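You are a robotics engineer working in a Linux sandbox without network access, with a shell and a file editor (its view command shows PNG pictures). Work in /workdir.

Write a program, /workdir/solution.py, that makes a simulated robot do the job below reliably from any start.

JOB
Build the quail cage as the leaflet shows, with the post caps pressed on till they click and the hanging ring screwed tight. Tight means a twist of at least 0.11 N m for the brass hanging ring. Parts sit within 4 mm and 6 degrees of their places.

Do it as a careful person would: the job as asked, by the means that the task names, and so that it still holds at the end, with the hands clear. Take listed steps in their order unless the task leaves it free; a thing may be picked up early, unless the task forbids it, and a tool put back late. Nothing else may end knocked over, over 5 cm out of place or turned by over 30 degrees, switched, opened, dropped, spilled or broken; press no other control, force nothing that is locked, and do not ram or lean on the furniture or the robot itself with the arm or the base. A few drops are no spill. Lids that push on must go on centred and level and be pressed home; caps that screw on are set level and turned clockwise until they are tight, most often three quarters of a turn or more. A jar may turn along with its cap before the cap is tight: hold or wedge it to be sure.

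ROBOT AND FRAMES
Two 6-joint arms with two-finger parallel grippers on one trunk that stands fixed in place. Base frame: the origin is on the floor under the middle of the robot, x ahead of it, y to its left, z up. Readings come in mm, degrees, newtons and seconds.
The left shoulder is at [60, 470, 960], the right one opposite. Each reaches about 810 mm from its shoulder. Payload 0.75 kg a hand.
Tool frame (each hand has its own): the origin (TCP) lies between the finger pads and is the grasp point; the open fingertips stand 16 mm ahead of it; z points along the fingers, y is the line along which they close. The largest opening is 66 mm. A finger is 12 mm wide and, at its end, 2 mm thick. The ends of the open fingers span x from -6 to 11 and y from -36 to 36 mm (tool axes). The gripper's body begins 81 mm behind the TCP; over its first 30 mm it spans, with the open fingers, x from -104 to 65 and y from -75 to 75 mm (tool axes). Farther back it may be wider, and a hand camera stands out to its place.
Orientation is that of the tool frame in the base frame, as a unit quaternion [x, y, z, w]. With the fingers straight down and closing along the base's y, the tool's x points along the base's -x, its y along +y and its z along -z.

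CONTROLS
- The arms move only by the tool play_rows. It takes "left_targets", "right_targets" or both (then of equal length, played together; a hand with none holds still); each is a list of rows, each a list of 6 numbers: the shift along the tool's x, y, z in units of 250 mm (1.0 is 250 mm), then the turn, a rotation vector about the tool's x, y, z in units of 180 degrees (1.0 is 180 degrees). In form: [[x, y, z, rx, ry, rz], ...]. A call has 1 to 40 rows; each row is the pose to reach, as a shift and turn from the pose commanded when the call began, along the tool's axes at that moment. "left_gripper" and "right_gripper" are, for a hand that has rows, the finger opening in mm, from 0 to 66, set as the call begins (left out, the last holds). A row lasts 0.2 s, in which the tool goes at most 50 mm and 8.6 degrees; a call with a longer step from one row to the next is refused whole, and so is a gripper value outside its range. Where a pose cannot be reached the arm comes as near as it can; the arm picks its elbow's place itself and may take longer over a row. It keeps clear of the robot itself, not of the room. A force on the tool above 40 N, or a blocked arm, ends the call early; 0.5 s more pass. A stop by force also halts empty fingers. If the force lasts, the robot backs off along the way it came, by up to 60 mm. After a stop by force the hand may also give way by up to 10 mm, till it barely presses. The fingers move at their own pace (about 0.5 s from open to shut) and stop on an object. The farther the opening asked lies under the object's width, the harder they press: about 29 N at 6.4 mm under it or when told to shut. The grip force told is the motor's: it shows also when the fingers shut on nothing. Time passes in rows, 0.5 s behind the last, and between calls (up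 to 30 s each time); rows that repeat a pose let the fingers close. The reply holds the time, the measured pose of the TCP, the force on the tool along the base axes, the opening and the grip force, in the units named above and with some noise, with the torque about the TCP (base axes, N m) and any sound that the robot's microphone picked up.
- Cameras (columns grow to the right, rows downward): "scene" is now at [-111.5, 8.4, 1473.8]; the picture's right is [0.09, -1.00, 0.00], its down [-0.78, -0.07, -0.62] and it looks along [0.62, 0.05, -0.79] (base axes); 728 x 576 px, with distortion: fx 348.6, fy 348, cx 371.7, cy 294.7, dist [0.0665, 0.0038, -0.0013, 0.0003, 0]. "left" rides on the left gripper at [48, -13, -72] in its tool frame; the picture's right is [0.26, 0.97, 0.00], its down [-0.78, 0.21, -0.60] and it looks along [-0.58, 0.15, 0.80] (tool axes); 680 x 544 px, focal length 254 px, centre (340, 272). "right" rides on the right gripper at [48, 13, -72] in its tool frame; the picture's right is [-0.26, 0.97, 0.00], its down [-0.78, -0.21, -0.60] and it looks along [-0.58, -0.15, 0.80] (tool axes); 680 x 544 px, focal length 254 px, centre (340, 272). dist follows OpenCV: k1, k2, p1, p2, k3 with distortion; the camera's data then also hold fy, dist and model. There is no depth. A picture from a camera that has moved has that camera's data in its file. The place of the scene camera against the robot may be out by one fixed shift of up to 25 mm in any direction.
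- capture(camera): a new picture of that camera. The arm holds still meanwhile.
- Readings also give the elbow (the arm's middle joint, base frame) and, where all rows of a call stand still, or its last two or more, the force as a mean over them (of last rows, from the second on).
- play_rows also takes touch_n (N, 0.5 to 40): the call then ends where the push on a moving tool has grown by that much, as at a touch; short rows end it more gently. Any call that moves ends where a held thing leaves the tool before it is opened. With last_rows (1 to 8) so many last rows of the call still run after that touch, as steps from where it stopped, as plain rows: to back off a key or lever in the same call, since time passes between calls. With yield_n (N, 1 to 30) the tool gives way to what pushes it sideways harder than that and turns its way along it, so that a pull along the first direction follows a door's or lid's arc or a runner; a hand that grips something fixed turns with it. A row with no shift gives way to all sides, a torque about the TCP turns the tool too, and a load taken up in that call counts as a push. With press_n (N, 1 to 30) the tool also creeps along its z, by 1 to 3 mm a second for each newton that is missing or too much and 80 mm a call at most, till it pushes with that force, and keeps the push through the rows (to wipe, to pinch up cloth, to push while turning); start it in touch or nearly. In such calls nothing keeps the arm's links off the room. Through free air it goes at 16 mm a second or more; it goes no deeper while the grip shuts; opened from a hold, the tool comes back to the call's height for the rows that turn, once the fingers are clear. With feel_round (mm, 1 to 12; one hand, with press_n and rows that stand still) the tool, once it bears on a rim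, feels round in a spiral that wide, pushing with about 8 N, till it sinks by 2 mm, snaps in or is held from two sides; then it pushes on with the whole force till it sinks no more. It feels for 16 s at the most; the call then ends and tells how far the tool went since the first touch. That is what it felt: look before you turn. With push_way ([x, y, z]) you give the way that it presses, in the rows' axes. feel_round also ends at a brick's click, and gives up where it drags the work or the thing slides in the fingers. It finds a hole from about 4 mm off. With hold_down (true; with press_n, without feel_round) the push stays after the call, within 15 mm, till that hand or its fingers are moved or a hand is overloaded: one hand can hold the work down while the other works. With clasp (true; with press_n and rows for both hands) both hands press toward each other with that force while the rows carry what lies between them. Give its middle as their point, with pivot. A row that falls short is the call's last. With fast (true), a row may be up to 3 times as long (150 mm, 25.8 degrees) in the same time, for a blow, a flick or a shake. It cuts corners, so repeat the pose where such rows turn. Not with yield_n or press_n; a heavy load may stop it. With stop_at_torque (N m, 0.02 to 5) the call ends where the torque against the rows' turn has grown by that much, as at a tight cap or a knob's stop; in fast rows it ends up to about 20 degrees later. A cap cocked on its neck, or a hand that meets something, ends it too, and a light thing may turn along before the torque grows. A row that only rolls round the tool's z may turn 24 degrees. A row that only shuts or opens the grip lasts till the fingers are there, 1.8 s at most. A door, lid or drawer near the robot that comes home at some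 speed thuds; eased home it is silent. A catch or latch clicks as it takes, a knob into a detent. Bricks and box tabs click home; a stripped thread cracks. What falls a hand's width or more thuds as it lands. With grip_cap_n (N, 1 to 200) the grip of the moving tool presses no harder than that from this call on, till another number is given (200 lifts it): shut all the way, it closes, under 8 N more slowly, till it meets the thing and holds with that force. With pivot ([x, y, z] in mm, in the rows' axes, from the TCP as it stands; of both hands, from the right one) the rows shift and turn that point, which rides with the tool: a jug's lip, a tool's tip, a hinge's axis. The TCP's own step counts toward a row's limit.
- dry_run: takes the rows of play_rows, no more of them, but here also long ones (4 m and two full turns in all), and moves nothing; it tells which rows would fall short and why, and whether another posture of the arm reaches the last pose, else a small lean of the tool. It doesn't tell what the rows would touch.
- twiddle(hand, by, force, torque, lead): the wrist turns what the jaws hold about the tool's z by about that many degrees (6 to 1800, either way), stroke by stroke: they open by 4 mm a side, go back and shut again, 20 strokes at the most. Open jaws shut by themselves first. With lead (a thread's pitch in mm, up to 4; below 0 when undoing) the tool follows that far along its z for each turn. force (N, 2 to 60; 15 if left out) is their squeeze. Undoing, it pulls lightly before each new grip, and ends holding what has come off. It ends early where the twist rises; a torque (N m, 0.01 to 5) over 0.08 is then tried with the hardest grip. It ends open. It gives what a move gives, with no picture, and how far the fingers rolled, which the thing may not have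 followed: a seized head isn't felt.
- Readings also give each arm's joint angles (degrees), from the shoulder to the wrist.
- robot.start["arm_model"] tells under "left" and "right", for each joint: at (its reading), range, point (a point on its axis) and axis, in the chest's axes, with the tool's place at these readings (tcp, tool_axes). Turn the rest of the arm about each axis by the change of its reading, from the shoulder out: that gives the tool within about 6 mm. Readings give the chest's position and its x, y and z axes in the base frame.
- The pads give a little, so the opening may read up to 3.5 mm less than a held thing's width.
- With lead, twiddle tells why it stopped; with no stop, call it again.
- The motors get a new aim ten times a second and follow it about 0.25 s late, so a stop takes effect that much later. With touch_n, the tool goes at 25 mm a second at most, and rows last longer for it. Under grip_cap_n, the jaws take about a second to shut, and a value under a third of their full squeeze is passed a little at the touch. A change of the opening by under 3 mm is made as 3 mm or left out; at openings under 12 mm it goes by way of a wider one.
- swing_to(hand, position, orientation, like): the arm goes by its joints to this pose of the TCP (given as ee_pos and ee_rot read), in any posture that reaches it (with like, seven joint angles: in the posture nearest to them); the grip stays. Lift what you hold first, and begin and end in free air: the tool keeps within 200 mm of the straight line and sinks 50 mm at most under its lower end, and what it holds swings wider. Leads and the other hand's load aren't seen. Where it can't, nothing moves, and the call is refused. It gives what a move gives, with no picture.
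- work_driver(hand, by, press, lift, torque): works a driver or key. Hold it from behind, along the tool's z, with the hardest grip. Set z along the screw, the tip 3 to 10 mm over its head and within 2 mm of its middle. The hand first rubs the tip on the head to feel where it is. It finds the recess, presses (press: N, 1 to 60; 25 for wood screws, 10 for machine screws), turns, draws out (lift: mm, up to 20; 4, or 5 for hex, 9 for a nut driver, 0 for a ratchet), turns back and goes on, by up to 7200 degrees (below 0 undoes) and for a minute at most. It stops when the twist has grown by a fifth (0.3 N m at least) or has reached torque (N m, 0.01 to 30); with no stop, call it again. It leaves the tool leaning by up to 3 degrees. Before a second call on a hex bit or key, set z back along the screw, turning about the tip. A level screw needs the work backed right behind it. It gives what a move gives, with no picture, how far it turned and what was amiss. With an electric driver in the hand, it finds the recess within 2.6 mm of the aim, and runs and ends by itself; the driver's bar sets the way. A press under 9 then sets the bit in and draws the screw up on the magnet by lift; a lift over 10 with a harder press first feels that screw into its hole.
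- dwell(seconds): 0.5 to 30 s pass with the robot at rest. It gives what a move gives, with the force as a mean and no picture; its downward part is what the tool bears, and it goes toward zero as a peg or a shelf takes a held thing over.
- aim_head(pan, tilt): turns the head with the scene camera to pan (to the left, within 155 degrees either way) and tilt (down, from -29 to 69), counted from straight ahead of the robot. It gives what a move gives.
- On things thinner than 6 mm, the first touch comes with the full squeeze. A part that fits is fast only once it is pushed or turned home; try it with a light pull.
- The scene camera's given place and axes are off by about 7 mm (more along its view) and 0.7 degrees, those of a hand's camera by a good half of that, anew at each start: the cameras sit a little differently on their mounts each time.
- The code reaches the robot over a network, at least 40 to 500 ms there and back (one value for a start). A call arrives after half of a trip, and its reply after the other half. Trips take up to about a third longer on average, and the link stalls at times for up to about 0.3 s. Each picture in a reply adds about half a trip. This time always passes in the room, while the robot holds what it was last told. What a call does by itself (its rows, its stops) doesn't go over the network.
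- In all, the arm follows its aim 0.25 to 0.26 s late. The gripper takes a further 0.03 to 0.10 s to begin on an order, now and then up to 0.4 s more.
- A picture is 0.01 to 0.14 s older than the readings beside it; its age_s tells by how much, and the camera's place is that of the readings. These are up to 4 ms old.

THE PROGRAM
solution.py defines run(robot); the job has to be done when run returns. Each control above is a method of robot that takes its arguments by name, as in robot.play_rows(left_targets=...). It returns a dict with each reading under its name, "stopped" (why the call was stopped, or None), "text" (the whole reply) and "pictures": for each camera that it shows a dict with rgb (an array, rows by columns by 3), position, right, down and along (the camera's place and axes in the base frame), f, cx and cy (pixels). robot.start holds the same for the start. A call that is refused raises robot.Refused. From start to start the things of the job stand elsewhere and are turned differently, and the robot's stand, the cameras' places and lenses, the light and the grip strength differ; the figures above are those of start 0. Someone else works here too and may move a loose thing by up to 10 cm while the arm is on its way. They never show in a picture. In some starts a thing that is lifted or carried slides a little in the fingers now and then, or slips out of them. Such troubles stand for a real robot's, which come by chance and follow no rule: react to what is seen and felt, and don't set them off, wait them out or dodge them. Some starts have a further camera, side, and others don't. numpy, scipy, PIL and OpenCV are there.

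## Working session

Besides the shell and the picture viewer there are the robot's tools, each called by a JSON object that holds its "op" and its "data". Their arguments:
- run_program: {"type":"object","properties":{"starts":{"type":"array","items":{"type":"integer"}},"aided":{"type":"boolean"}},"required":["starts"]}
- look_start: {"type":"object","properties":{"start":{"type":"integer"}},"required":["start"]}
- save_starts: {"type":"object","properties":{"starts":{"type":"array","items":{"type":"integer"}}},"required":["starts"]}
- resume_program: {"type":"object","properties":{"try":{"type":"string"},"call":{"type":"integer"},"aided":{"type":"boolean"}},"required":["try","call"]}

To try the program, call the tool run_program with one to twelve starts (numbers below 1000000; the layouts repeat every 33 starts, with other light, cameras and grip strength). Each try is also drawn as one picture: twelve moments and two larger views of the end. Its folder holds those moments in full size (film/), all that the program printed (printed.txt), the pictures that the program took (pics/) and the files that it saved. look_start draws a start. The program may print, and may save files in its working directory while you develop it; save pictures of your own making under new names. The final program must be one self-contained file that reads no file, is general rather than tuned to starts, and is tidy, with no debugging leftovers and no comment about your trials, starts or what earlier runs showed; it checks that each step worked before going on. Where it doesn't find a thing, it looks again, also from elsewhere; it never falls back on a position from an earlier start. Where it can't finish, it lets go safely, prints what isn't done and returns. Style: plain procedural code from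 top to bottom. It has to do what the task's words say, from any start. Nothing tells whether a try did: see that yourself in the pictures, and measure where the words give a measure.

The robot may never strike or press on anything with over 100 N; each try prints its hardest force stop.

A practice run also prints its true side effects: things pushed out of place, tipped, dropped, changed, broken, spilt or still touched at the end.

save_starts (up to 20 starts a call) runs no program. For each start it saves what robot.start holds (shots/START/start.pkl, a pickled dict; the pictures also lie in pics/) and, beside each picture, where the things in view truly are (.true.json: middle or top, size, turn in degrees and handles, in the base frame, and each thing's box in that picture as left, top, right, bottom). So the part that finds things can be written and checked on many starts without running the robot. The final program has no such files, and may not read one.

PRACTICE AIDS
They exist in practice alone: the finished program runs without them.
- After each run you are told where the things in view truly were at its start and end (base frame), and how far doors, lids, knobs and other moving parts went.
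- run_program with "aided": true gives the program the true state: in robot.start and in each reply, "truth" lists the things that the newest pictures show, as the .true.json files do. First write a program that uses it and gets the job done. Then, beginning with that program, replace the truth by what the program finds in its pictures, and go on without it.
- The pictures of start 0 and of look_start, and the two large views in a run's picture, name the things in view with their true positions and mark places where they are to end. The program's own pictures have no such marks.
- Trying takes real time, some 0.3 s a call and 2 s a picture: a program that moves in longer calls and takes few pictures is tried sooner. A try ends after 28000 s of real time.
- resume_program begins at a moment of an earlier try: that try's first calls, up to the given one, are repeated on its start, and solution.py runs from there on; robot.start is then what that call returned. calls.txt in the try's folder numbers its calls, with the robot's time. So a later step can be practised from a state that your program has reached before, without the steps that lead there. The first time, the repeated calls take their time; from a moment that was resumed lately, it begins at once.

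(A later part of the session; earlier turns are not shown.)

```bash
cd /workdir && cat src/d_move.py src/e_look.py
```

```text
# ---------------------------------------------------------------- driving the joints

LAG = np.array([[0.15, 0.5, 0.72, 0.15, 0.3, 0.1], [-0.15, -0.1, -0.25, -0.15, -0.2, -0.1]])  # going down, going up
LAG_LOAD = np.array([[0, 0.3, 0, 1.0, 1.2, 0], [0, 0.07, 0, 1.0, 1.2, 0]])  # more degrees for each N m
STILL = np.array([0.025, 0.04, 0.04, 0.1, 0.1, 0.15])  # smaller turns of a joint are not tried
GIVE = np.array([0.13, 0.13, 0.13, 0.7, 0.6, 1.5])  # degrees that a joint gives way for each N m from outside
EVERY = np.arange(6)


class Trouble(Exception):
    """A step did not work."""


def joints_read(hand, reply):
    """The joint angles of a reply, sharpened by the finer reading of the tool's place."""
    q = np.delete(np.array(reply[hand + "_joint angles"], float), 2)
    tool, points, axes = links(hand, q, False)
    J = speeds(twists(points, axes), tool[:3, 3])
    return q + J.T @ np.linalg.solve(J @ J.T + 4 * np.eye(3), reply[hand + "_ee_pos"] - tool[:3, 3])


def order(control, **arguments):
    """Calls a control of the robot and takes in the readings."""
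    try:
        W.reply = getattr(W.robot, control)(**arguments)
    except W.robot.Refused as refusal:
        raise Trouble(f"{control} was refused: {refusal}") from refusal
    W.clicks += "snap" in W.reply["text"] or "click" in W.reply["text"]
    for hand in HANDS:
        note_joints(hand, joints_read(hand, W.reply))
        W.arm[hand].opening = W.reply[hand + "_opening"]
    return W.reply


def reach(hand, M):
    """Joint angles for a tool pose, or None if there are none within the limits."""
    q = backward(hand, M)
    return q if q is not None and (q > JOINT_LOW).all() and (q < JOINT_HIGH).all() else None


def lag(hand, q, way):
    """By how much the joints come to rest beside their aim when they last went this way (0 down, 1 up)."""
    arm = W.arm[hand]
    return (arm.lag + arm.local_lag * fading(q, arm.q) + LAG_LOAD * weight_on(hand, q))[way, EVERY]


def fading(q, before):
    return np.exp(-np.abs(q - before).sum() / 40)


def effort(hand, path):
    """For each leg of a joint path, the share of a row's longest step that it takes."""
    tools = np.array([forward(hand, q, False) for q in path])
    shift = norm(np.diff(tools[:, :3, 3], axis=0), axis=1)
    swing = np.degrees(norm(np.diff(tools[:, :3, :3], axis=0), axis=(1, 2)) / 2 ** 0.5)
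    return np.max([shift / 48, swing / 8.3, np.abs(np.diff(path, axis=0)).max(1) / 12], axis=0)


def play(hand, aims, opening=None, at_once=20, **options):
    """Plays joint aims as rows. Returns False if the robot stopped before their end."""
    arm, tools = W.arm[hand], []
    for last, aim, share in zip([arm.aim, *aims], aims, effort(hand, [arm.aim, *aims])):
        count = int(share) + 1
        tools += [last + (aim - last) * k / count for k in range(1, count + 1)]
    if opening is not None:
        options[hand + "_gripper"] = float(opening)
    for start in range(0, len(tools), at_once):
        steps = [inv(forward(hand, arm.aim, False)) @ forward(hand, q, False) for q in tools[start:start + at_once]]
        rows = [[*map(float, M[:3, 3] / 250), *map(float, turn_of(M[:3, :3]) / 180)] for M in steps]
        reply = order("play_rows", **{hand + "_targets": rows}, **options)
        arm.aim = tools[start + len(steps) - 1]
        if reply["stopped"]:
            arm.aim, arm.anchored = arm.q.copy(), False
            return False
    return True


def drive(hand, path, pace=0.85, opening=None, free=True):
    """Follows a path of true joint angles, aiming ahead by the lag. In free air the lag is learnt."""
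    arm, path = W.arm[hand], np.array([angles(hand), *path])
    along = np.r_[0, np.cumsum(effort(hand, path) + 1e-9)]
    count = int(along[-1] / pace + min(2.0, 4 * along[-1])) + 1
    tempo = np.minimum(np.minimum(np.arange(1, count + 1), np.arange(count, 0, -1)), 3)
    marks = along[-1] * np.cumsum(tempo) / tempo.sum()
    before, last, aim, way, aims = arm.q, arm.q, arm.aim, arm.way, []
    for q in np.array([np.interp(marks, along, column) for column in path.T]).T:
        wanted = q - joint_error(hand)
        moving = np.abs(wanted - last) > STILL
        way, last = np.where(moving, wanted > last, way), np.where(moving, wanted, last)
        aim = np.where(moving, wanted - lag(hand, wanted, way), aim)
        aims.append(aim)
    arm.way = way
    if not play(hand, aims + [aim], opening):
        raise Trouble(f"the {hand} arm was stopped: {W.reply['stopped']}")
    if norm((where(hand) - forward(hand, path[-1]))[:3, 3]) > 25:
        raise Trouble(f"the {hand} arm is held up")
    arm.local_lag *= fading(arm.q, before)
    expected, reached = forward(hand, arm.aim + lag(hand, arm.q, way), False), forward(hand, arm.q, False)
    if free and norm(turn_of(reached[:3, :3] @ expected[:3, :3].T)) > 2:
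        arm.anchored = False
    if free and arm.anchored:
        surprise = np.where(last != before, np.clip(arm.q - arm.aim - lag(hand, arm.q, way), -0.5, 0.5), 0)
        arm.lag[way, EVERY] += 0.15 * surprise
        arm.local_lag[way, EVERY] += 0.5 * surprise
        arm.lag, arm.local_lag = np.clip(arm.lag, LAG - 0.8, LAG + 0.8), np.clip(arm.local_lag, -0.7, 0.7)


def anchor(hand):
    """Makes the robot's aim known again; rows count from it."""
    arm = W.arm[hand]
    tool = forward(hand, arm.q, False)
    angle = np.radians(turn_of(tool[:3, :3]))
    quaternion = [*(np.sin(norm(angle) / 2) * unit(angle)), np.cos(norm(angle) / 2)]
    arm.aim, arm.anchored = arm.q.copy(), True
    order("swing_to", hand=hand, position=tool[:3, 3].tolist(), orientation=list(map(float, quaternion)),
          like=np.insert(arm.q, 2, 0).tolist())


def set_fingers(hand, opening):
    if not play(hand, [W.arm[hand].aim] * 2, opening):
        raise Trouble(f"the {hand} fingers were stopped: {W.reply['stopped']}")


def press(hand, tool, force):
    """Aims so that the fingertips, at the present height over this pose, press straight down with about this force."""
    q = backward(hand, lifted(tool, (where(hand) - tool)[2, 3]))
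    q = angles(hand) if q is None else q
    M, points, axes = links(hand, q)
    lever = np.degrees(speeds(twists(points, axes), carry(M, TIPS[0]))[2]) / 1000
    arm = W.arm[hand]
    arm.way = np.where(np.abs(lever) > 0.05, lever < 0, arm.way).astype(int)
    start, aim = arm.aim, q - joint_error(hand) - lag(hand, q, arm.way) - GIVE * lever * force
    return play(hand, [start + (aim - start) * share for share in (0.25, 0.5, 0.75, 1, 1)])


def line(hand, start, end):
    """Joint angles along a straight way of the tool, or None if it leaves the arm's reach."""
    count = int(norm((end - start)[:3, 3]) / 12 + norm(turn_of(end[:3, :3] @ start[:3, :3].T)) / 5) + 1
    path = [backward(hand, between(start, end, k / count)) for k in range(1, count + 1)]
    if any(q is None or (q < JOINT_LOW - 6).any() or (q > JOINT_HIGH + 4).any() for q in path):
        return None
    return path


def slide(hand, end, pace=0.3, opening=None, free=True):
    path = line(hand, where(hand), end)
    if path is None:
        raise Trouble(f"the {hand} arm does not reach far enough")
    drive(hand, path, pace, opening, free)


def settle(hand, end, points, tolerance, tries=5):
    """Moves the tool to a pose until the points that it carries (tool frame) are level with their places."""
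    for _ in range(tries):
        miss = carry(where(hand), points) - carry(end, points)
        if norm(miss * [1, 1, 0.4], axis=1).max() < tolerance:
            return
        slide(hand, end)


# ---------------------------------------------------------------- keeping clear

def gaps(world, balls):
    """Gap between each ball and the nearest solid or the table."""
    offset = balls[:, None, :3] - world.middle
    ball, k = np.nonzero(norm(offset, axis=2) < norm(world.half, axis=1) + balls[:, 3:] + 25)
    local = np.einsum("ni,nij->nj", offset[ball, k], world.axes[k])
    beyond, round_ = np.abs(local) - world.half[k], world.round[k]
    beyond[round_, 0], beyond[round_, 1] = norm(local[round_, :2], axis=1) - world.half[k[round_], 0], -1e3
    least = balls[:, 2] - TABLE
    np.minimum.at(least, ball, norm(np.maximum(beyond, 0), axis=1) + np.minimum(beyond.max(1), 0))
    return least - balls[:, 3]


def ball_gap(some, others):
    return (norm(some[:, None, :3] - others[:, :3], axis=2) - some[:, 3:] - others[:, 3]).min()


def tool_balls(hand, opening=None, loaded=True):
    """Balls round the hand and what it holds, in the tool's frame."""
    arm = W.arm[hand]
    balls = hand_balls(hand, arm.opening if opening is None else opening)
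    if arm.held and loaded:
        points = W.shapes[kind(arm.held)].hull
        points = points[np.unique(np.round(points / 18), axis=0, return_index=True)[1]]
        balls = np.vstack([balls, np.c_[carry(inv(where(hand)) @ where(arm.held), points), np.full(len(points), 3)]])
    return balls


def room(hand, q, on_tool, world, other=None):
    """The arm's least gap to the things and to the other arm's balls. Big balls need more room than small ones."""
    balls = arm_balls(hand, q, on_tool)
    balls[:, 3] *= 1.12
    gap = min(gaps(world, balls).min(), 25.0)
    return gap if other is None else min(gap, ball_gap(balls, other) - 12)


def other_balls(hand):
    other = OTHER[hand]
    return arm_balls(other, angles(other), tool_balls(other))


def strain(q):
    """Grows as the joints near their limits."""
    return np.square(np.maximum(1 - np.minimum(q - JOINT_LOW, JOINT_HIGH - q) / [20, 20, 30, 60, 30, 45], 0)).sum()


def sweep(hand, corners, upright):
    """A dense joint path through these postures. The tool's axis upright (tool frame) keeps pointing up."""
    path = []
    for a, b in zip(corners, corners[1:]):
        count = int((np.abs(b - a) / [2, 2, 2, 5, 5, 7]).max()) + 1
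        for k in range(1, count + 1):
            q = a + (b - a) * k / count
            if upright is not None and k < count:
                tool = forward(hand, q)
                lean = cross(tool[:3, :3] @ upright, UP)
                R = turn(np.degrees(np.arcsin(min(norm(lean), 1))) * unit(lean)) @ tool[:3, :3]
                q = reach(hand, pose(tool[:3, 3] + WRIST * (R[:, 2] - tool[:3, 2]), R))
                if q is None or np.abs(q - (path or [a])[-1]).max() > 25:
                    return None
            path.append(q)
    return path


def detours(hand, q, upright):
    """Postures near q, from which the hand has more room: raised and drawn towards the shoulder."""
    tool = forward(hand, q)
    inward = unit((SHOULDER[hand] - tool[:3, 3]) * [1, 1, 0])
    found = [reach(hand, pose(up * UP + back * inward) @ tool) for up, back in (
        (50, 0), (50, 40), (110, 0), (110, 50), (130, 25), (180, 40), (180, 110), (260, 130), (20, 100))]
    if upright is None:
        found += [q - [0, rise, 0, 0, 0, 0] for rise in (10, 22, 35) if q[1] - rise > JOINT_LOW[1]]
    return [p for p in found if p is not None]


def route(hand, goal, opening=None, margin=15, steady=WELLS.keys() | {"roof", *POSTS, *PANELS}):
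    """A joint path to the goal that keeps the margin from everything, or None. The steady parts stay upright."""
    arm, start = W.arm[hand], angles(hand)
    world, other = solids(without=hand), other_balls(hand)
    on_tool = tool_balls(hand, max(arm.opening, opening or 0))
    upright = None
    if arm.held in steady and where(arm.held)[2, 2] > 0.9:
        upright = where(arm.held)[:3, 2] @ where(hand)[:3, :3]
    ends = [(forward(hand, q)[:3, 3], min(room(hand, q, on_tool, world, other), 16) - 1) for q in (start, goal)]
    if ends[1][1] < -6:
        return None
    legs = {}

    def clear(a, b):
        key = a.tobytes() + b.tobytes()
        if key not in legs:
            path = sweep(hand, [a, b], upright)
            for k in W.dice.permutation(len(path or ())):
                place = forward(hand, path[k])[:3, 3]
                needed = min([margin] + [gap + 0.15 * norm(place - end) for end, gap in ends])
                if room(hand, path[k], on_tool, world, other) < needed:
                    path = None
                    break
            legs[key] = path
        return legs[key]

    ways = [[a, b] for a in [start] + detours(hand, start, upright) for b in [goal] + detours(hand, goal, upright)]
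    ways.sort(key=lambda way: effort(hand, [start, *way, goal]).sum())
    for way in ways + [[a, (a + b) / 2 + W.dice.normal(size=6) * [20, 15, 15, 25, 20, 25] - [0, 15, 0, 0, 0, 0], b]
                       for a, b in ways]:
        corners = [start, *way, goal]
        if all((q > JOINT_LOW - 6).all() and (q < JOINT_HIGH + 4).all() for q in way) and all(
                clear(a, b) for a, b in zip(corners, corners[1:])):
            return [q for a, b in zip(corners, corners[1:]) for q in clear(a, b)]
    return None


def park(hand):
    """Takes an empty hand out of the way, high up on its own side."""
    goal = reach(hand, pose([330, -SENSE[hand] * 470, 1080], pointing(0, 15)))
    path = route(hand, goal) or route(hand, goal, margin=6)
    if path is None:
        raise Trouble(f"the {hand} arm finds no way back")
    drive(hand, path)


def make_way(hand, tools):
    """Sends the other arm off if it stands near these tool poses."""
    postures = [q for q in (backward(hand, tool) for tool in tools) if q is not None]
    balls = np.vstack([arm_balls(hand, q, tool_balls(hand, 66)) for q in postures])
    if ball_gap(balls, other_balls(hand)) < 22:
        park(OTHER[hand])


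def travel(hand, goal, opening=None):
    """Takes the arm to a posture along a clear way, sending the other arm off if it must."""
    path = route(hand, goal, opening) or route(hand, goal, opening, 10)
    if path is None and not W.arm[OTHER[hand]].held:
        park(OTHER[hand])
        path = (route(hand, goal, opening) or route(hand, goal, opening, 10) or route(hand, goal, opening, 10, WELLS)
                or route(hand, goal, opening, 5) or route(hand, goal, opening, 5, WELLS))
    if path is None:
        raise Trouble(f"the {hand} arm finds no clear way")
    drive(hand, path, 0.55 if W.arm[hand].held else 0.85, opening)
    if not W.arm[hand].anchored:
        anchor(hand)


# ---------------------------------------------------------------- looking

PAD_X = 2.7  # the middle of the pads in the tool's frame
TIPS = [(PAD_X, 0, 12)]
SLIP = np.array([0.8, 0.15, 0.8, 0.4, 1.0, 0.3])  # how a part may shift in the fingers between two looks
NUDGE = np.array([1.0, 1.0, 0.1, 0.1, 0.1, 1.5])  # and how on the table


def capture(camera):
    data = W.robot.capture(camera=camera)["pictures"][camera]
    if camera in HANDS:
        q = backward(camera, camera_pose(data) @ inv(W.arm[camera].mount), False)
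        if q is not None and np.abs(q - W.arm[camera].q).max() < 3:
            note_joints(camera, q)
    return data


def take_pictures(cameras):
    W.pics = [develop(camera, data) for camera, data in [(camera, capture(camera)) for camera in cameras]]


def refit(names):
    """Fits the racks and these bodies to the last pictures. Returns each body's best share of edges found, or None
    where it was not in view; W.shares has them for each camera."""
    names, W.shares = ["racks"] + names, {}
    for pic in W.pics:
        groups = [("racks", [name for name in names if not holder(name)], 5.0)]
        if "floor" in names:
            groups.append(("floor", with_riders("floor"), 1.2))
        for root, group, least_sway in groups:
            view = joint_view(pic, where(pic.eye), group)
            if len(view.u) > 20:
                W.x += search(pic, view, locate(root)[1] - locate(pic.eye)[1], least_sway)
        cage = with_riders("floor") if "floor" in names else []
        W.shares[pic.camera] = {name: fit(pic, name, aligned=name in cage) for name in names}
    return {name: best_share(name) for name in names}


def best_share(name):
    return max((shares[name] for shares in W.shares.values() if shares.get(name) is not None), default=None)


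def group_share(name):
    """The middling share of a body and its riders."""
    shares = [share for share in map(best_share, with_riders(name)) if share is not None]
    return np.median(shares) if shares else None


def holder(name):
    return next((hand for hand in HANDS if W.arm[hand].held == name), None)


def agreement(name):
    """Grows with each edge of a body and its riders that the last pictures show, and falls with each that is not."""
    total = 0.0
    for pic in W.pics:
        view = joint_view(pic, where(pic.eye), with_riders(name))
        if len(view.u):
            offset, clear = edge_offsets(pic, view, 1.0)
            total += np.sum(((clear > 0) & (np.abs(offset) < 1)) - 0.4)
    return total


def slide_plane(name):
    """The plane (x and y of a frame) in which a body may have slid, by how much (mm, mm, degrees), and how well
    its pose is known once the slide has been found."""
    M, parent = where(name), W.bodies[name].parent
    if parent is None:
        return pose(middle_ball(name, M)[0, :3]), np.array([8, 8, 10]), 2 * NUDGE
    normal, middle, spread, rest = M[:3, 1], M[:3, 3], (breadth(name) / 4, 2, 3), np.ones(6)
    if parent in HANDS:
        normal, middle, spread, rest = where(parent)[:3, 1], carry(where(parent), TIPS[0]), (13, 4, 15), 2 * SLIP + 1
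    down = unit(cross(normal, cross(normal, UP + 1e-3)))
    return pose(middle, np.c_[down, cross(normal, down), normal]), np.array(spread), rest


def slid(name):
    """The pose that fits the last pictures best if a body has slid a good way, or None if it has not."""
    (frame, spread, _), views = slide_plane(name), []
    for pic in W.pics:
        view = joint_view(pic, where(pic.eye), with_riders(name))
        edge_on = abs(unit(where(pic.eye)[:3, 3] - frame[:3, 3]) @ frame[:3, 2]) < 0.3
        if len(view.u) >= 12 and not (name in PANELS and edge_on):
            views.append((pic, thinned(view, 130)))
    guesses = W.dice.normal(size=(1500, 3)) * W.dice.uniform(0.3, 1.5, (1500, 1)) * spread
    for blur in (4, 2, 2, 1, 1) if views else ():
        guesses[0] = 0
        merit = -0.004 * np.square(guesses / spread).sum(1) - bool(holder(name)) * (np.abs(guesses[:, 0] - 10) > 14)
        cos, sin = np.cos(np.radians(guesses[:, 2:])), np.sin(np.radians(guesses[:, 2:]))
        for pic, view in views:
            x, y, z = carry(inv(frame), view.points).T
            moved = np.stack([cos * x - sin * y + guesses[:, :1], sin * x + cos * y + guesses[:, 1:2], 0 * cos + z], -1)
            u = project(pic, inv(frame) @ where(pic.eye), moved)
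            merit += ((edge_scores(pic, view, u, blur) - 0.3) * inside(pic, u)).sum(1) / 130
        best = guesses[np.argsort(-merit)[:12]]
        guesses = np.vstack([guesses[:1], best, np.repeat(best, 25, 0) + 0.6 * blur * W.dice.normal(size=(300, 3))])
    if not views or np.abs(best[0]).max() < 2:
        return None
    return frame @ flat(*best[0, :2], 0, best[0, 2]) @ inv(frame) @ where(name)


def look(cameras, names, suspects=()):
    """Takes pictures and fits these bodies. For each of the suspects it also tries whether it has been jolted or
    has slid."""
    take_pictures(cameras)
    before = belief()
    refit(names)
    for name in suspects:
        for guess in (where, slid):
            poor = any(share[name] is not None and share[name] < 0.6 for share in W.shares.values())
            wanted = not found(group_share(name), 0.62) if name == "floor" else poor or guess is slid
            M = guess(name) if wanted else None
            if M is not None:
                stayed, score, local = belief(), agreement(name), inv(where(W.bodies[name].parent)) @ M
                believe(*before)
                shift(name, local, slide_plane(name)[2])
                changed = belief()
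                refit(names)
                if found(group_share(name)) and agreement(name) > max(score, 0) * 1.1 + 5:
                    before = changed
                else:
                    believe(*stayed)
    return {name: best_share(name) for name in names}


def found(share, least=0.45):
    return share is not None and share >= least


def unsure(hand):
    """How far (mm) the tool may be from where it is thought to be among the things."""
    J = speeds(locate(hand)[1] - locate("racks")[1], where(hand)[:3, 3])
    return np.trace(J @ W.P @ J.T) ** 0.5


def camera_at(hand, place, target, row, roll):
    """The tool pose that has the camera at this place, seeing the target in this row of its picture."""
    lens, mount = W.arm[hand].lens, W.arm[hand].mount
    ray = unit(mount[:3, :3] @ [0, (row - lens.centre[1]) / lens.f, 1])
    sight = unit(target - place)
    frames = [np.c_[a, unit(cross(a, b)), cross(a, unit(cross(a, b)))]
              for a, b in ((sight, (SHOULDER[hand] - target) * [1, 1, 0] - 300 * UP), (ray, np.array([1.0, 0, 0])))]
    R = frames[0] @ turn([roll, 0, 0]) @ frames[1].T
    return pose(place - R @ mount[:3, 3], R)


def viewpoints(hand, target, world, other, distances=(150, 330), rises=(10, 75), count=28):
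    """Postures, clear of everything, from which the hand's camera sees the target."""
    home, postures = np.degrees(np.arctan2(*(SHOULDER[hand] - target)[1::-1])), []
    on_tool = tool_balls(hand, 66) + [0, 0, 0, 1.5 * unsure(hand)]
    for _ in range(400 + 30 * count):
        azimuth, rise = home + W.dice.uniform(-110, 110), W.dice.uniform(*rises)
        place = target + W.dice.uniform(*distances) * turn([0, 0, azimuth]) @ turn([0, -rise, 0])[:, 0]
        q = reach(hand, camera_at(hand, place, target, W.dice.uniform(110, 240), W.dice.uniform(-180, 180)))
        if q is not None and strain(q) < 1.0 and room(hand, q, on_tool, world, other) > 20:
            postures.append(q)
            if len(postures) == count:
                break
    return postures


def doubt(hand, q, name, M, subject, world, balls):
    """How unsure (mm) the subject's points on a body at the pose M would be after a picture from the posture q."""
    arm = W.arm[hand]
    view = visible_edges(arm.lens, forward(hand, q) @ arm.mount, name, M, world, balls)
    H = information(view, np.minimum(view.contrast / 40, 1)) @ view.row if len(view.u) >= 16 else np.zeros((6, 6))
    spread = inv(inv(subject.sway @ subject.sway.T) + H)
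    levers = [speeds(np.eye(6), point) * [[1], [1], [0.5]] for point in subject.points]
    return np.mean([np.trace(S @ spread @ S.T) for S in levers]) ** 0.5


def subject_at(points, frame, spread):
    """Points to be watched, which may be off by shifts along and turns about the frame's axes."""
    shifts = np.vstack([frame[:3, :3], np.zeros((3, 3))])
    return SimpleNamespace(points=points, sway=np.hstack([shifts, twists(frame[:3, 3], frame[:3, :3].T)]) * spread)


def watch(hand, subjects, busy, moved, afresh):
    """Takes a free hand to where its camera best shows the subjects, if afresh from another side than now. busy
    holds the balls of the other arm in each posture that it will take, first the one in which it is watched."""
    world, taken, now = solids(moved=moved), np.vstack(busy), angles(hand)
    poses = {name: moved.get(name, where(name)) for name in subjects}
    target = np.vstack([subject.points for subject in subjects.values()]).mean(0)
    postures = viewpoints(hand, target, world, taken)
    if W.arm[hand].opening > 60 and room(hand, now, tool_balls(hand), world, taken) > 14:
        postures.append(now)

    def sight(q):
        return unit(((forward(hand, q) @ W.arm[hand].mount)[:3, 3] - target) * [1, 1, 0])

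    def cost(q):
        doubts = [doubt(hand, q, name, poses[name], subject, world, busy[0]) for name, subject in subjects.items()]
        stale = (sight(q) @ sight(now)) ** 2 if afresh else 0.08 * (q is not now)
        return np.mean(doubts) + 0.0004 * np.abs(q - now).sum() + 0.1 * strain(q) + stale

    for q in sorted(postures, key=cost)[:6]:
        if q is now:
            return
        path = route(hand, q, 66)
        if path is not None:
            return drive(hand, path, opening=66)
    park(hand)
```

```bash
cd /workdir && cat src/f_find.py src/z_run.py
```

```text
# ---------------------------------------------------------------- finding things

TABLE_TOP = np.array([[240.0, -600.0], [770.0, 630.0]])  # corners of the part that is searched, in the racks' frame
LYING = {"cap": pose([-15, 0, 9.7], turn([0, 86.2, 0])), "ring": pose([-22, 0, 15.5], turn([0, 105.5, 0])) @ flat(0, 0, 0, 90),
         "post": pose([-75, 0, 11], turn([0, 90, 0])),
         **{name: pose([0, h / 2, 3], turn([90, 0, 0])) for name, h in PANEL_HEIGHT.items()}}
STANDING = {"floor": 360, "roof": 90, "ring": 180, "cap": 0, "dish": 0, "blue": 0, "yellow": 0}  # looks alike after
TINTS = dict(floor="walnut", roof="crimson", dish="sand", blue="blue", yellow="yellow", cap="brass", ring="brass",
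             post="walnut", wall="beech", gate="red", door="teal")
CUBE = np.array([corner + z * UP for corner in QUARTERS for z in (-1, 1)])
DRUM = np.vstack([spokes(12) + z * UP for z in (-1, 1)])


def missing(names):
    return [name for name in names if not known(name)]


def breadth(name):
    """The greatest extent of a part."""
    return np.ptp(W.shapes[kind(name)].hull, axis=0).max()


def covered(pic, C):
    """Mask of the pixels that known things, the fingers or the other arm cover."""
    mask, world = pic.hidden.astype(np.uint8), solids()
    hulls = [middle + ((DRUM if round_ else CUBE) * (half + 2.5)) @ axes.T
             for middle, axes, half, round_ in zip(world.middle, world.axes, world.half, world.round)]
    hulls += [ball[:3] + ball[3] * spokes(8) @ C[:3, :3].T for ball in arm_balls_seen(pic.camera)]
    for hull in hulls:
        if ((hull - C[:3, 3]) @ C[:3, 2]).max() > 10:
            cv2.fillConvexPoly(mask, cv2.convexHull(np.clip(project(pic, C, hull), -9000, 9000).astype(np.int32)), 1)
    return cv2.dilate(mask, np.ones((3, 3), np.uint8)) > 0


def blobs(pic, name):
    """Places on the table where the picture shows the part's colour and no known thing explains it."""
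    C, grey = where(pic.eye), np.diff(np.log(np.add(COLOURS["table"], 8)))
    tint = np.diff(np.log(np.maximum(cv2.GaussianBlur(pic.rgb, (0, 0), 0.8), 0) + 8), axis=2) - grey
    wanted = np.diff(np.log(np.add(COLOURS[TINTS[kind(name)]], 8))) - grey
    along = tint @ unit(wanted)
    mask = (along > 0.45 * norm(wanted)) & (along > 0.88 * norm(tint, axis=2)) & (pic.rgb.max(2) > 35)
    rows, columns = np.nonzero(mask & ~covered(pic, C))
    points = carry(inv(where("racks")), back_project(pic, C, np.c_[columns, rows], TABLE + 15))[:, :2]
    on_table, mask = ((points > TABLE_TOP[0] - 15) & (points < TABLE_TOP[1])).all(1), np.zeros(mask.shape, np.uint8)
    mask[rows[on_table], columns[on_table]] = 1
    _, _, stats, middles = cv2.connectedComponentsWithStats(cv2.morphologyEx(mask, cv2.MORPH_CLOSE, np.ones((3, 3))))
    spots = back_project(pic, C, middles[1:], TABLE + 15)
    sides = np.sqrt(stats[1:, 4]) * ((spots - C[:3, 3]) @ C[:3, 2]) / pic.f
    return [spots[k] for k in np.argsort(-sides)[:6] if sides[k] > 0.17 * breadth(name) and stats[k + 1, 4] > 6]


def shifts_within(reach_x, reach_y, step):
    return np.array([(x, y, 0) for x in np.arange(-reach_x, reach_x + step, step)
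                     for y in np.arange(-reach_y, reach_y + step, step)])


def best_shift(pic, C, view, shifts, blur, count):
    """The best score of a view's edges over these shifts in the room, and that shift."""
    view = thinned(view, count)
    scores = edge_scores(pic, view, project(pic, C, view.points + shifts[:, None]), blur).mean(1)
    return scores.max(), shifts[scores.argmax()]


def scan(pic, name, spot):
    """Tries the part in each way that it can lie near a spot. Returns the best score and pose."""
    C, size, balls = where(pic.eye), breadth(name), arm_balls_seen(pic.camera)
    scale = (spot - C[:3, 3]) @ C[:3, 2] / pic.f
    if size / scale < 19:
        return 0, None
    blur = 1 if size / scale < 45 else 2 if size / scale < 130 else 4
    step, best = max(1.6 * blur * scale, size / 40), (0, None)
    rests = [(LYING[kind(name)], 360)] if kind(name) in LYING else []
    rests += [(pose(FLOOR * (name == "floor") * UP), STANDING[kind(name)])] if kind(name) in STANDING else []
    shifts = shifts_within(0.2 * size + 8, 0.2 * size + 8, step)
    for rest, period in rests:
        for yaw in np.arange(0, period + 1e-3, np.degrees(2 * step / size)):
            put(name, None, flat(*spot[:2], TABLE, yaw) @ rest, np.zeros(6))
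            view = visible_edges(pic, C, name, where(name), solids(), balls)
            if len(view.u) >= 16:
                score, shift = best_shift(pic, C, view, shifts, blur, 80)
                best = max(best, (score, pose(shift) @ where(name)), key=lambda guess: guess[0])
    W.bodies[name].present = False
    return best


def discover(pic, names):
    """Looks for the missing ones of these parts in a picture, first where they rested last. Returns the spots of
    their colours."""
    spots, guesses = [], []
    for name in missing(names):
        for parent, local in W.rests.get(name, ()):
            if not known(name) and (parent is not None or vacant(name, local)):
                put(name, parent, local, NUDGE if parent is None else np.ones(6))
                W.bodies[name].present = found(fit(pic, name, 0.55), 0.55) and agreement(name) > 10
    for name in {kind(name): name for name in missing(names)}.values():
        for spot in blobs(pic, name):
            spots.append(spot)
            guesses.append((*scan(pic, name, spot), kind(name)))
    for score, M, sort in sorted(guesses, key=lambda guess: -guess[0]):
        wanted = [name for name in missing(names) if kind(name) == sort]
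        if score > 0.4 and wanted and vacant(wanted[0], M):
            far = 40 if pic.camera == "scene" else 5
            put(wanted[0], None, M, [far, far, 0.2, 0.1, 0.1, 5])
            W.bodies[wanted[0]].present = found(fit(pic, wanted[0], 0.55), 0.55)
    return spots


def middle_ball(name, M):
    points = W.shapes[kind(name)].hull
    return np.array([[*carry(M, (points.min(0) + points.max(0)) / 2), 2]])


def vacant(name, M):
    """Whether no known thing lies where this part is thought to be."""
    ball = middle_ball(name, M)
    return gaps(solids(), ball)[0] > 0 and all(
        norm((middle_ball(other, where(other)) - ball)[0, :2]) > (breadth(name) + breadth(other)) / 3
        for other in SMALL if known(other) and name in SMALL)


def find_racks(pic):
    """Finds the racks, with the posts and panels on them, in a picture of the scene camera."""
    put("racks", None, flat(25, 40, TABLE), np.zeros(6))
    put("leaflet", "racks", pose([700, -32, 0], turn([0, 17, 0])), np.zeros(6))
    for name, slot in zip(POSTS + PANELS, POST_SLOTS + PANEL_SLOTS):
        put(name, "racks", slot, [0.4, 0.4, 0.1, 0.8, 0.8, 1.2] if name in POSTS else [0.6, 1.2, 0.1, 0.1, 1, 0.4])
    C, names = where(pic.eye), ["racks"] + POSTS + PANELS
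    for shifts, blur in ((shifts_within(120, 220, 7), 2), (shifts_within(14, 14, 2), 1)):
        score, shift = best_shift(pic, C, joint_view(pic, C, names), shifts, blur, 300)
        put("racks", None, pose(shift) @ where("racks"), [40, 40, 0.1, 0, 0, 0.1])
    return score > 0.25 and found(fit(pic, "racks", 0.4), 0.4)


def cells_seen(pic, C, cells):
    u, near = project(pic, C, cells), norm(cells - C[:3, 3], axis=1) < 430
    k = np.clip(u, 0, pic.size - 1).astype(int)
    return near & inside(pic, u, 25) & ((cells - C[:3, 3]) @ C[:3, 2] > 60) & ~covered(pic, C)[k[:, 1], k[:, 0]]


def in_full_view(pic, name):
    C, hull = where(pic.eye), carry(where(name), W.shapes[kind(name)].hull)
    clear = first_hits(C[:3, 3], hull, solids(without=name), arm_balls_seen(pic.camera))[0]
    distance = norm(hull - C[:3, 3], axis=1)
    return (inside(pic, project(pic, C, hull), 15) & (clear > distance) & (distance < 380)).mean() > 0.9


def go_over(hands, cells, weight):
    """Takes one of these hands to where its camera sees most of the weighted cells, and returns that hand."""
    world, options = solids(), []
    for hand in hands:
        arm, other, now = W.arm[hand], other_balls(hand), angles(hand)
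        chance = weight * (norm(cells - SHOULDER[hand], axis=1) < 800) + 1e-9
        for cell in W.dice.choice(cells, 10, p=chance / chance.sum()):
            for q in viewpoints(hand, cell, world, other, (220, 390), (45, 88), 3):
                worth = weight[cells_seen(arm.lens, forward(hand, q) @ arm.mount, cells)].sum()
                options.append((worth / (1 + np.abs(q - now).sum() / 600 + 0.5 * strain(q)), hand, q))
    for _, hand, q in sorted(options, key=lambda option: -option[0])[:8]:
        path = route(hand, q, 66)
        if path is not None:
            drive(hand, path, opening=66)
            return hand
    raise Trouble("no way to a view of the table")


def revisit(name):
    """Looks for a lost part where it has rested on the cage, or was to rest."""
    for parent, local in W.rests.get(name, ()):
        if "floor" in family_line(parent) and not known(name):
            put(name, parent, local, np.ones(6))
            point = where(name)[:3, 3]
            hand = min(HANDS, key=lambda side: (bool(W.arm[side].held), norm(point - SHOULDER[side])))
            watch(hand, {name: subject_at([point], where(name), [2, 2, 4, 1, 1, 1])}, [other_balls(hand)], {}, True)
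            W.bodies[name].present = False
            look([hand], landmarks(), ["floor"])
            discover(W.pics[0], [name])


def hunt(names, hints=(), first=()):
    """Looks over the table until these parts are found, first near the hints and first with the hands first."""
    for name in missing(names):
        revisit(name)
    cells = carry(where("racks"), shifts_within(*np.ptp(TABLE_TOP, axis=0) / 2, 16) + [*TABLE_TOP.mean(0), 12])
    cells = cells[gaps(solids(), np.c_[cells, np.full(len(cells), 5)]) > 0]
    fresh, liked, hints = np.ones(len(cells)), np.ones(len(cells)), list(hints)
    for count in range(len(first) + 12):
        if not missing(names) and count >= len(first):
            return
        for hint in hints:
            liked = np.maximum(liked, 40 * np.exp(-0.5 * (norm((cells - hint)[:, :2], axis=1) / 30) ** 2))
        free = [hand for hand in HANDS if not W.arm[hand].held]
        hand = go_over(first[count:count + 1] or free, cells, fresh * liked)
        parts = [name for name in PARTS if known(name) and family_line(name)[-1] not in HANDS]
        shares, pic = look([hand], parts), W.pics[0]
        hints = []
        if unsure(hand) < 8:
            for name in set(names) & set(parts) - set(POSTS + PANELS):
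                if shares[name] is not None and not found(shares[name]):
                    loosen(name, 2 * NUDGE)
                    W.bodies[name].present = found(fit(pic, name)) or not in_full_view(pic, name)
            hints = discover(pic, names)
            fresh[cells_seen(pic, where(pic.eye), cells)] *= 0.08
    if missing(names):
        raise Trouble("not found: " + ", ".join(missing(names)))


# ---------------------------------------------------------------- the whole job

def begin(robot):
    start = robot.start
    W.robot, W.x, W.P, W.bodies, W.arm = robot, np.zeros(0), np.zeros((0, 0)), {}, {}
    W.placed, W.fastened, W.capped, W.post_at, W.rank, W.clicks = [], [], [], {}, 0, 0
    W.pics, W.shares, W.hints, W.rests = [], {}, [], {}
    W.shapes, W.grasps, W.dice = make_shapes(), make_grasps(), np.random.default_rng(0)
    W.gain = {camera: np.ones(3) for camera in HANDS + ("scene",)}
    put("trunk", None, np.eye(4), np.zeros(6))
    put("scene eye", None, camera_pose(start["pictures"]["scene"]), [14, 14, 14, 0.7, 0.7, 0.7])
    for hand in HANDS:
        q = joints_read(hand, start)
        mount = inv(forward(hand, q, False)) @ camera_pose(start["pictures"][hand])
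        W.arm[hand] = SimpleNamespace(
            q=q, aim=q, way=np.zeros(6, int), lag=LAG.copy(), local_lag=0 * LAG, anchored=False, held=None, grasp=None,
            home=None, opening=start[hand + "_opening"], mount=mount, lens=lens_of(hand, start["pictures"][hand]),
            offset=new_block(JOINT_OFFSET), play=new_block(JOINT_PLAY))
        put(hand + " base", None, pose(SHOULDER[hand]), [4.5, 4.5, 4, 0.35, 0.35, 0])
        put(hand + " eye", hand, mount, [4.5, 4.5, 5.5, 0.35, 0.35, 0.35])
    for hand in HANDS:
        fit(develop(hand, start["pictures"][hand]), hand)
        W.arm[hand].lens.hidden = finger_mask(W.arm[hand].lens)


def survey():
    """Finds all parts, and with them the errors of the arms."""
    for hand in HANDS:
        anchor(hand)
        rise = line(hand, where(hand), lifted(where(hand), 1040 - where(hand)[2, 3]))
        if rise and where(hand)[2, 3] < 1020:
            drive(hand, rise)
        park(hand)
    pic = develop("scene", capture("scene"))
    if not find_racks(pic):
        raise Trouble("the racks are not found")
    for name in ("roof", "floor"):
        discover(pic, [name])
    hunt(PARTS, [place for name in ("cap", "dish", "blue") for place in blobs(pic, name)], first=HANDS * 3)
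    W.site = building_place()


def make_room():
    """Clears the floor's way. Each arm gets a cap, and the ring goes to the arm that can stand over the roof."""
    hands = {"ring": min(HANDS, key=lambda hand: distance_from(hand, W.site[:3, 3]))}
    for hand in HANDS:
        hands[min((cap for cap in CAPS if cap not in hands), key=lambda cap: distance_from(hand, where(cap)[:3, 3]))] = hand
    for name in sorted(SMALL, key=lambda name: (name in hands, name not in WELLS)):
        attempt(clear_away, name, hands.get(name))


def recover():
    """Frees the hands after a step that did not work."""
    for hand in HANDS:
        arm = W.arm[hand]
        if arm.held and arm.opening < 2:
            name, arm.held = arm.held, None
            W.hints, W.bodies[name].present = [where(name)[:3, 3]], False
            W.bodies[name].parent = None
        if not arm.held and arm.opening < 60:
            set_fingers(hand, min(arm.opening + 14, 66))
        if room(hand, angles(hand), tool_balls(hand), solids(without=hand)) < 12:
            slide(hand, lifted(where(hand), 25) if arm.held else where(hand) @ pose([0, 0, -30]), free=False)
        if not arm.anchored:
            anchor(hand)


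def attempt(step, *arguments):
    """Does a step, with up to three more tries."""
    for _ in range(3):
        try:
            return step(*arguments)
        except Trouble as trouble:
            print("Trying again:", trouble)
            recover()
    return step(*arguments)


def build():
    """The steps of the leaflet, in its order."""
    for name in WELLS:
        if name not in W.placed:
            attempt(place, cup_job(name))
    for _ in range(4 - len(W.post_at)):
        attempt(place_post)
    for side in list(SIDES)[sum(name in W.placed for name in PANELS):3]:
        attempt(place_wall, side)
    for job in (panel_job("gate", SIDES["front"]), panel_job("door", SIDES["front"], PANEL_HEIGHT["gate"]), roof_job()):
        if job.name not in W.placed:
            attempt(place, job)
    W.clicks = 0
    for _ in range(4 - len(W.capped)):
        attempt(place_cap)
    attempt(place_ring)


def put_back(hand):
    """Sets what a hand still holds down where it was taken from, unless it is already on its way into the cage."""
    arm = W.arm[hand]
    parent, local = arm.home
    if arm.held and gaps(solids(without=hand), middle_ball(arm.held, where(arm.held)))[0] > 0:
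        bring(new_job(arm.held, lambda: [where(parent) @ local], 25 if parent else 0, base=parent, hover=45), None)


def withdraw(hand):
    """Lets go of all that a hand holds, and takes it clear of the cage."""
    if W.arm[hand].held:
        with suppress(Trouble):
            recover()
            put_back(hand)
    for _ in range(3):
        with suppress(Trouble):
            if W.arm[hand].held:
                set_fingers(hand, min(W.arm[hand].opening + 13, 66))
                W.bodies[W.arm[hand].held].present, W.arm[hand].held = False, None
            recover()
            return park(hand)
    print(f"Not done: the {hand} hand could not be taken clear")


def run(robot):
    begin(robot)
    try:
        attempt(survey)
        make_room()
        attempt(draw_floor)
        W.placed.append("floor")
        build()
    except Trouble as trouble:
        print(f"Stopped, as {trouble}. Not done:", ", ".join(name for name in PARTS if name not in W.placed))
    for hand in sorted(HANDS, key=lambda side: not W.arm[side].held):
        withdraw(hand)
```

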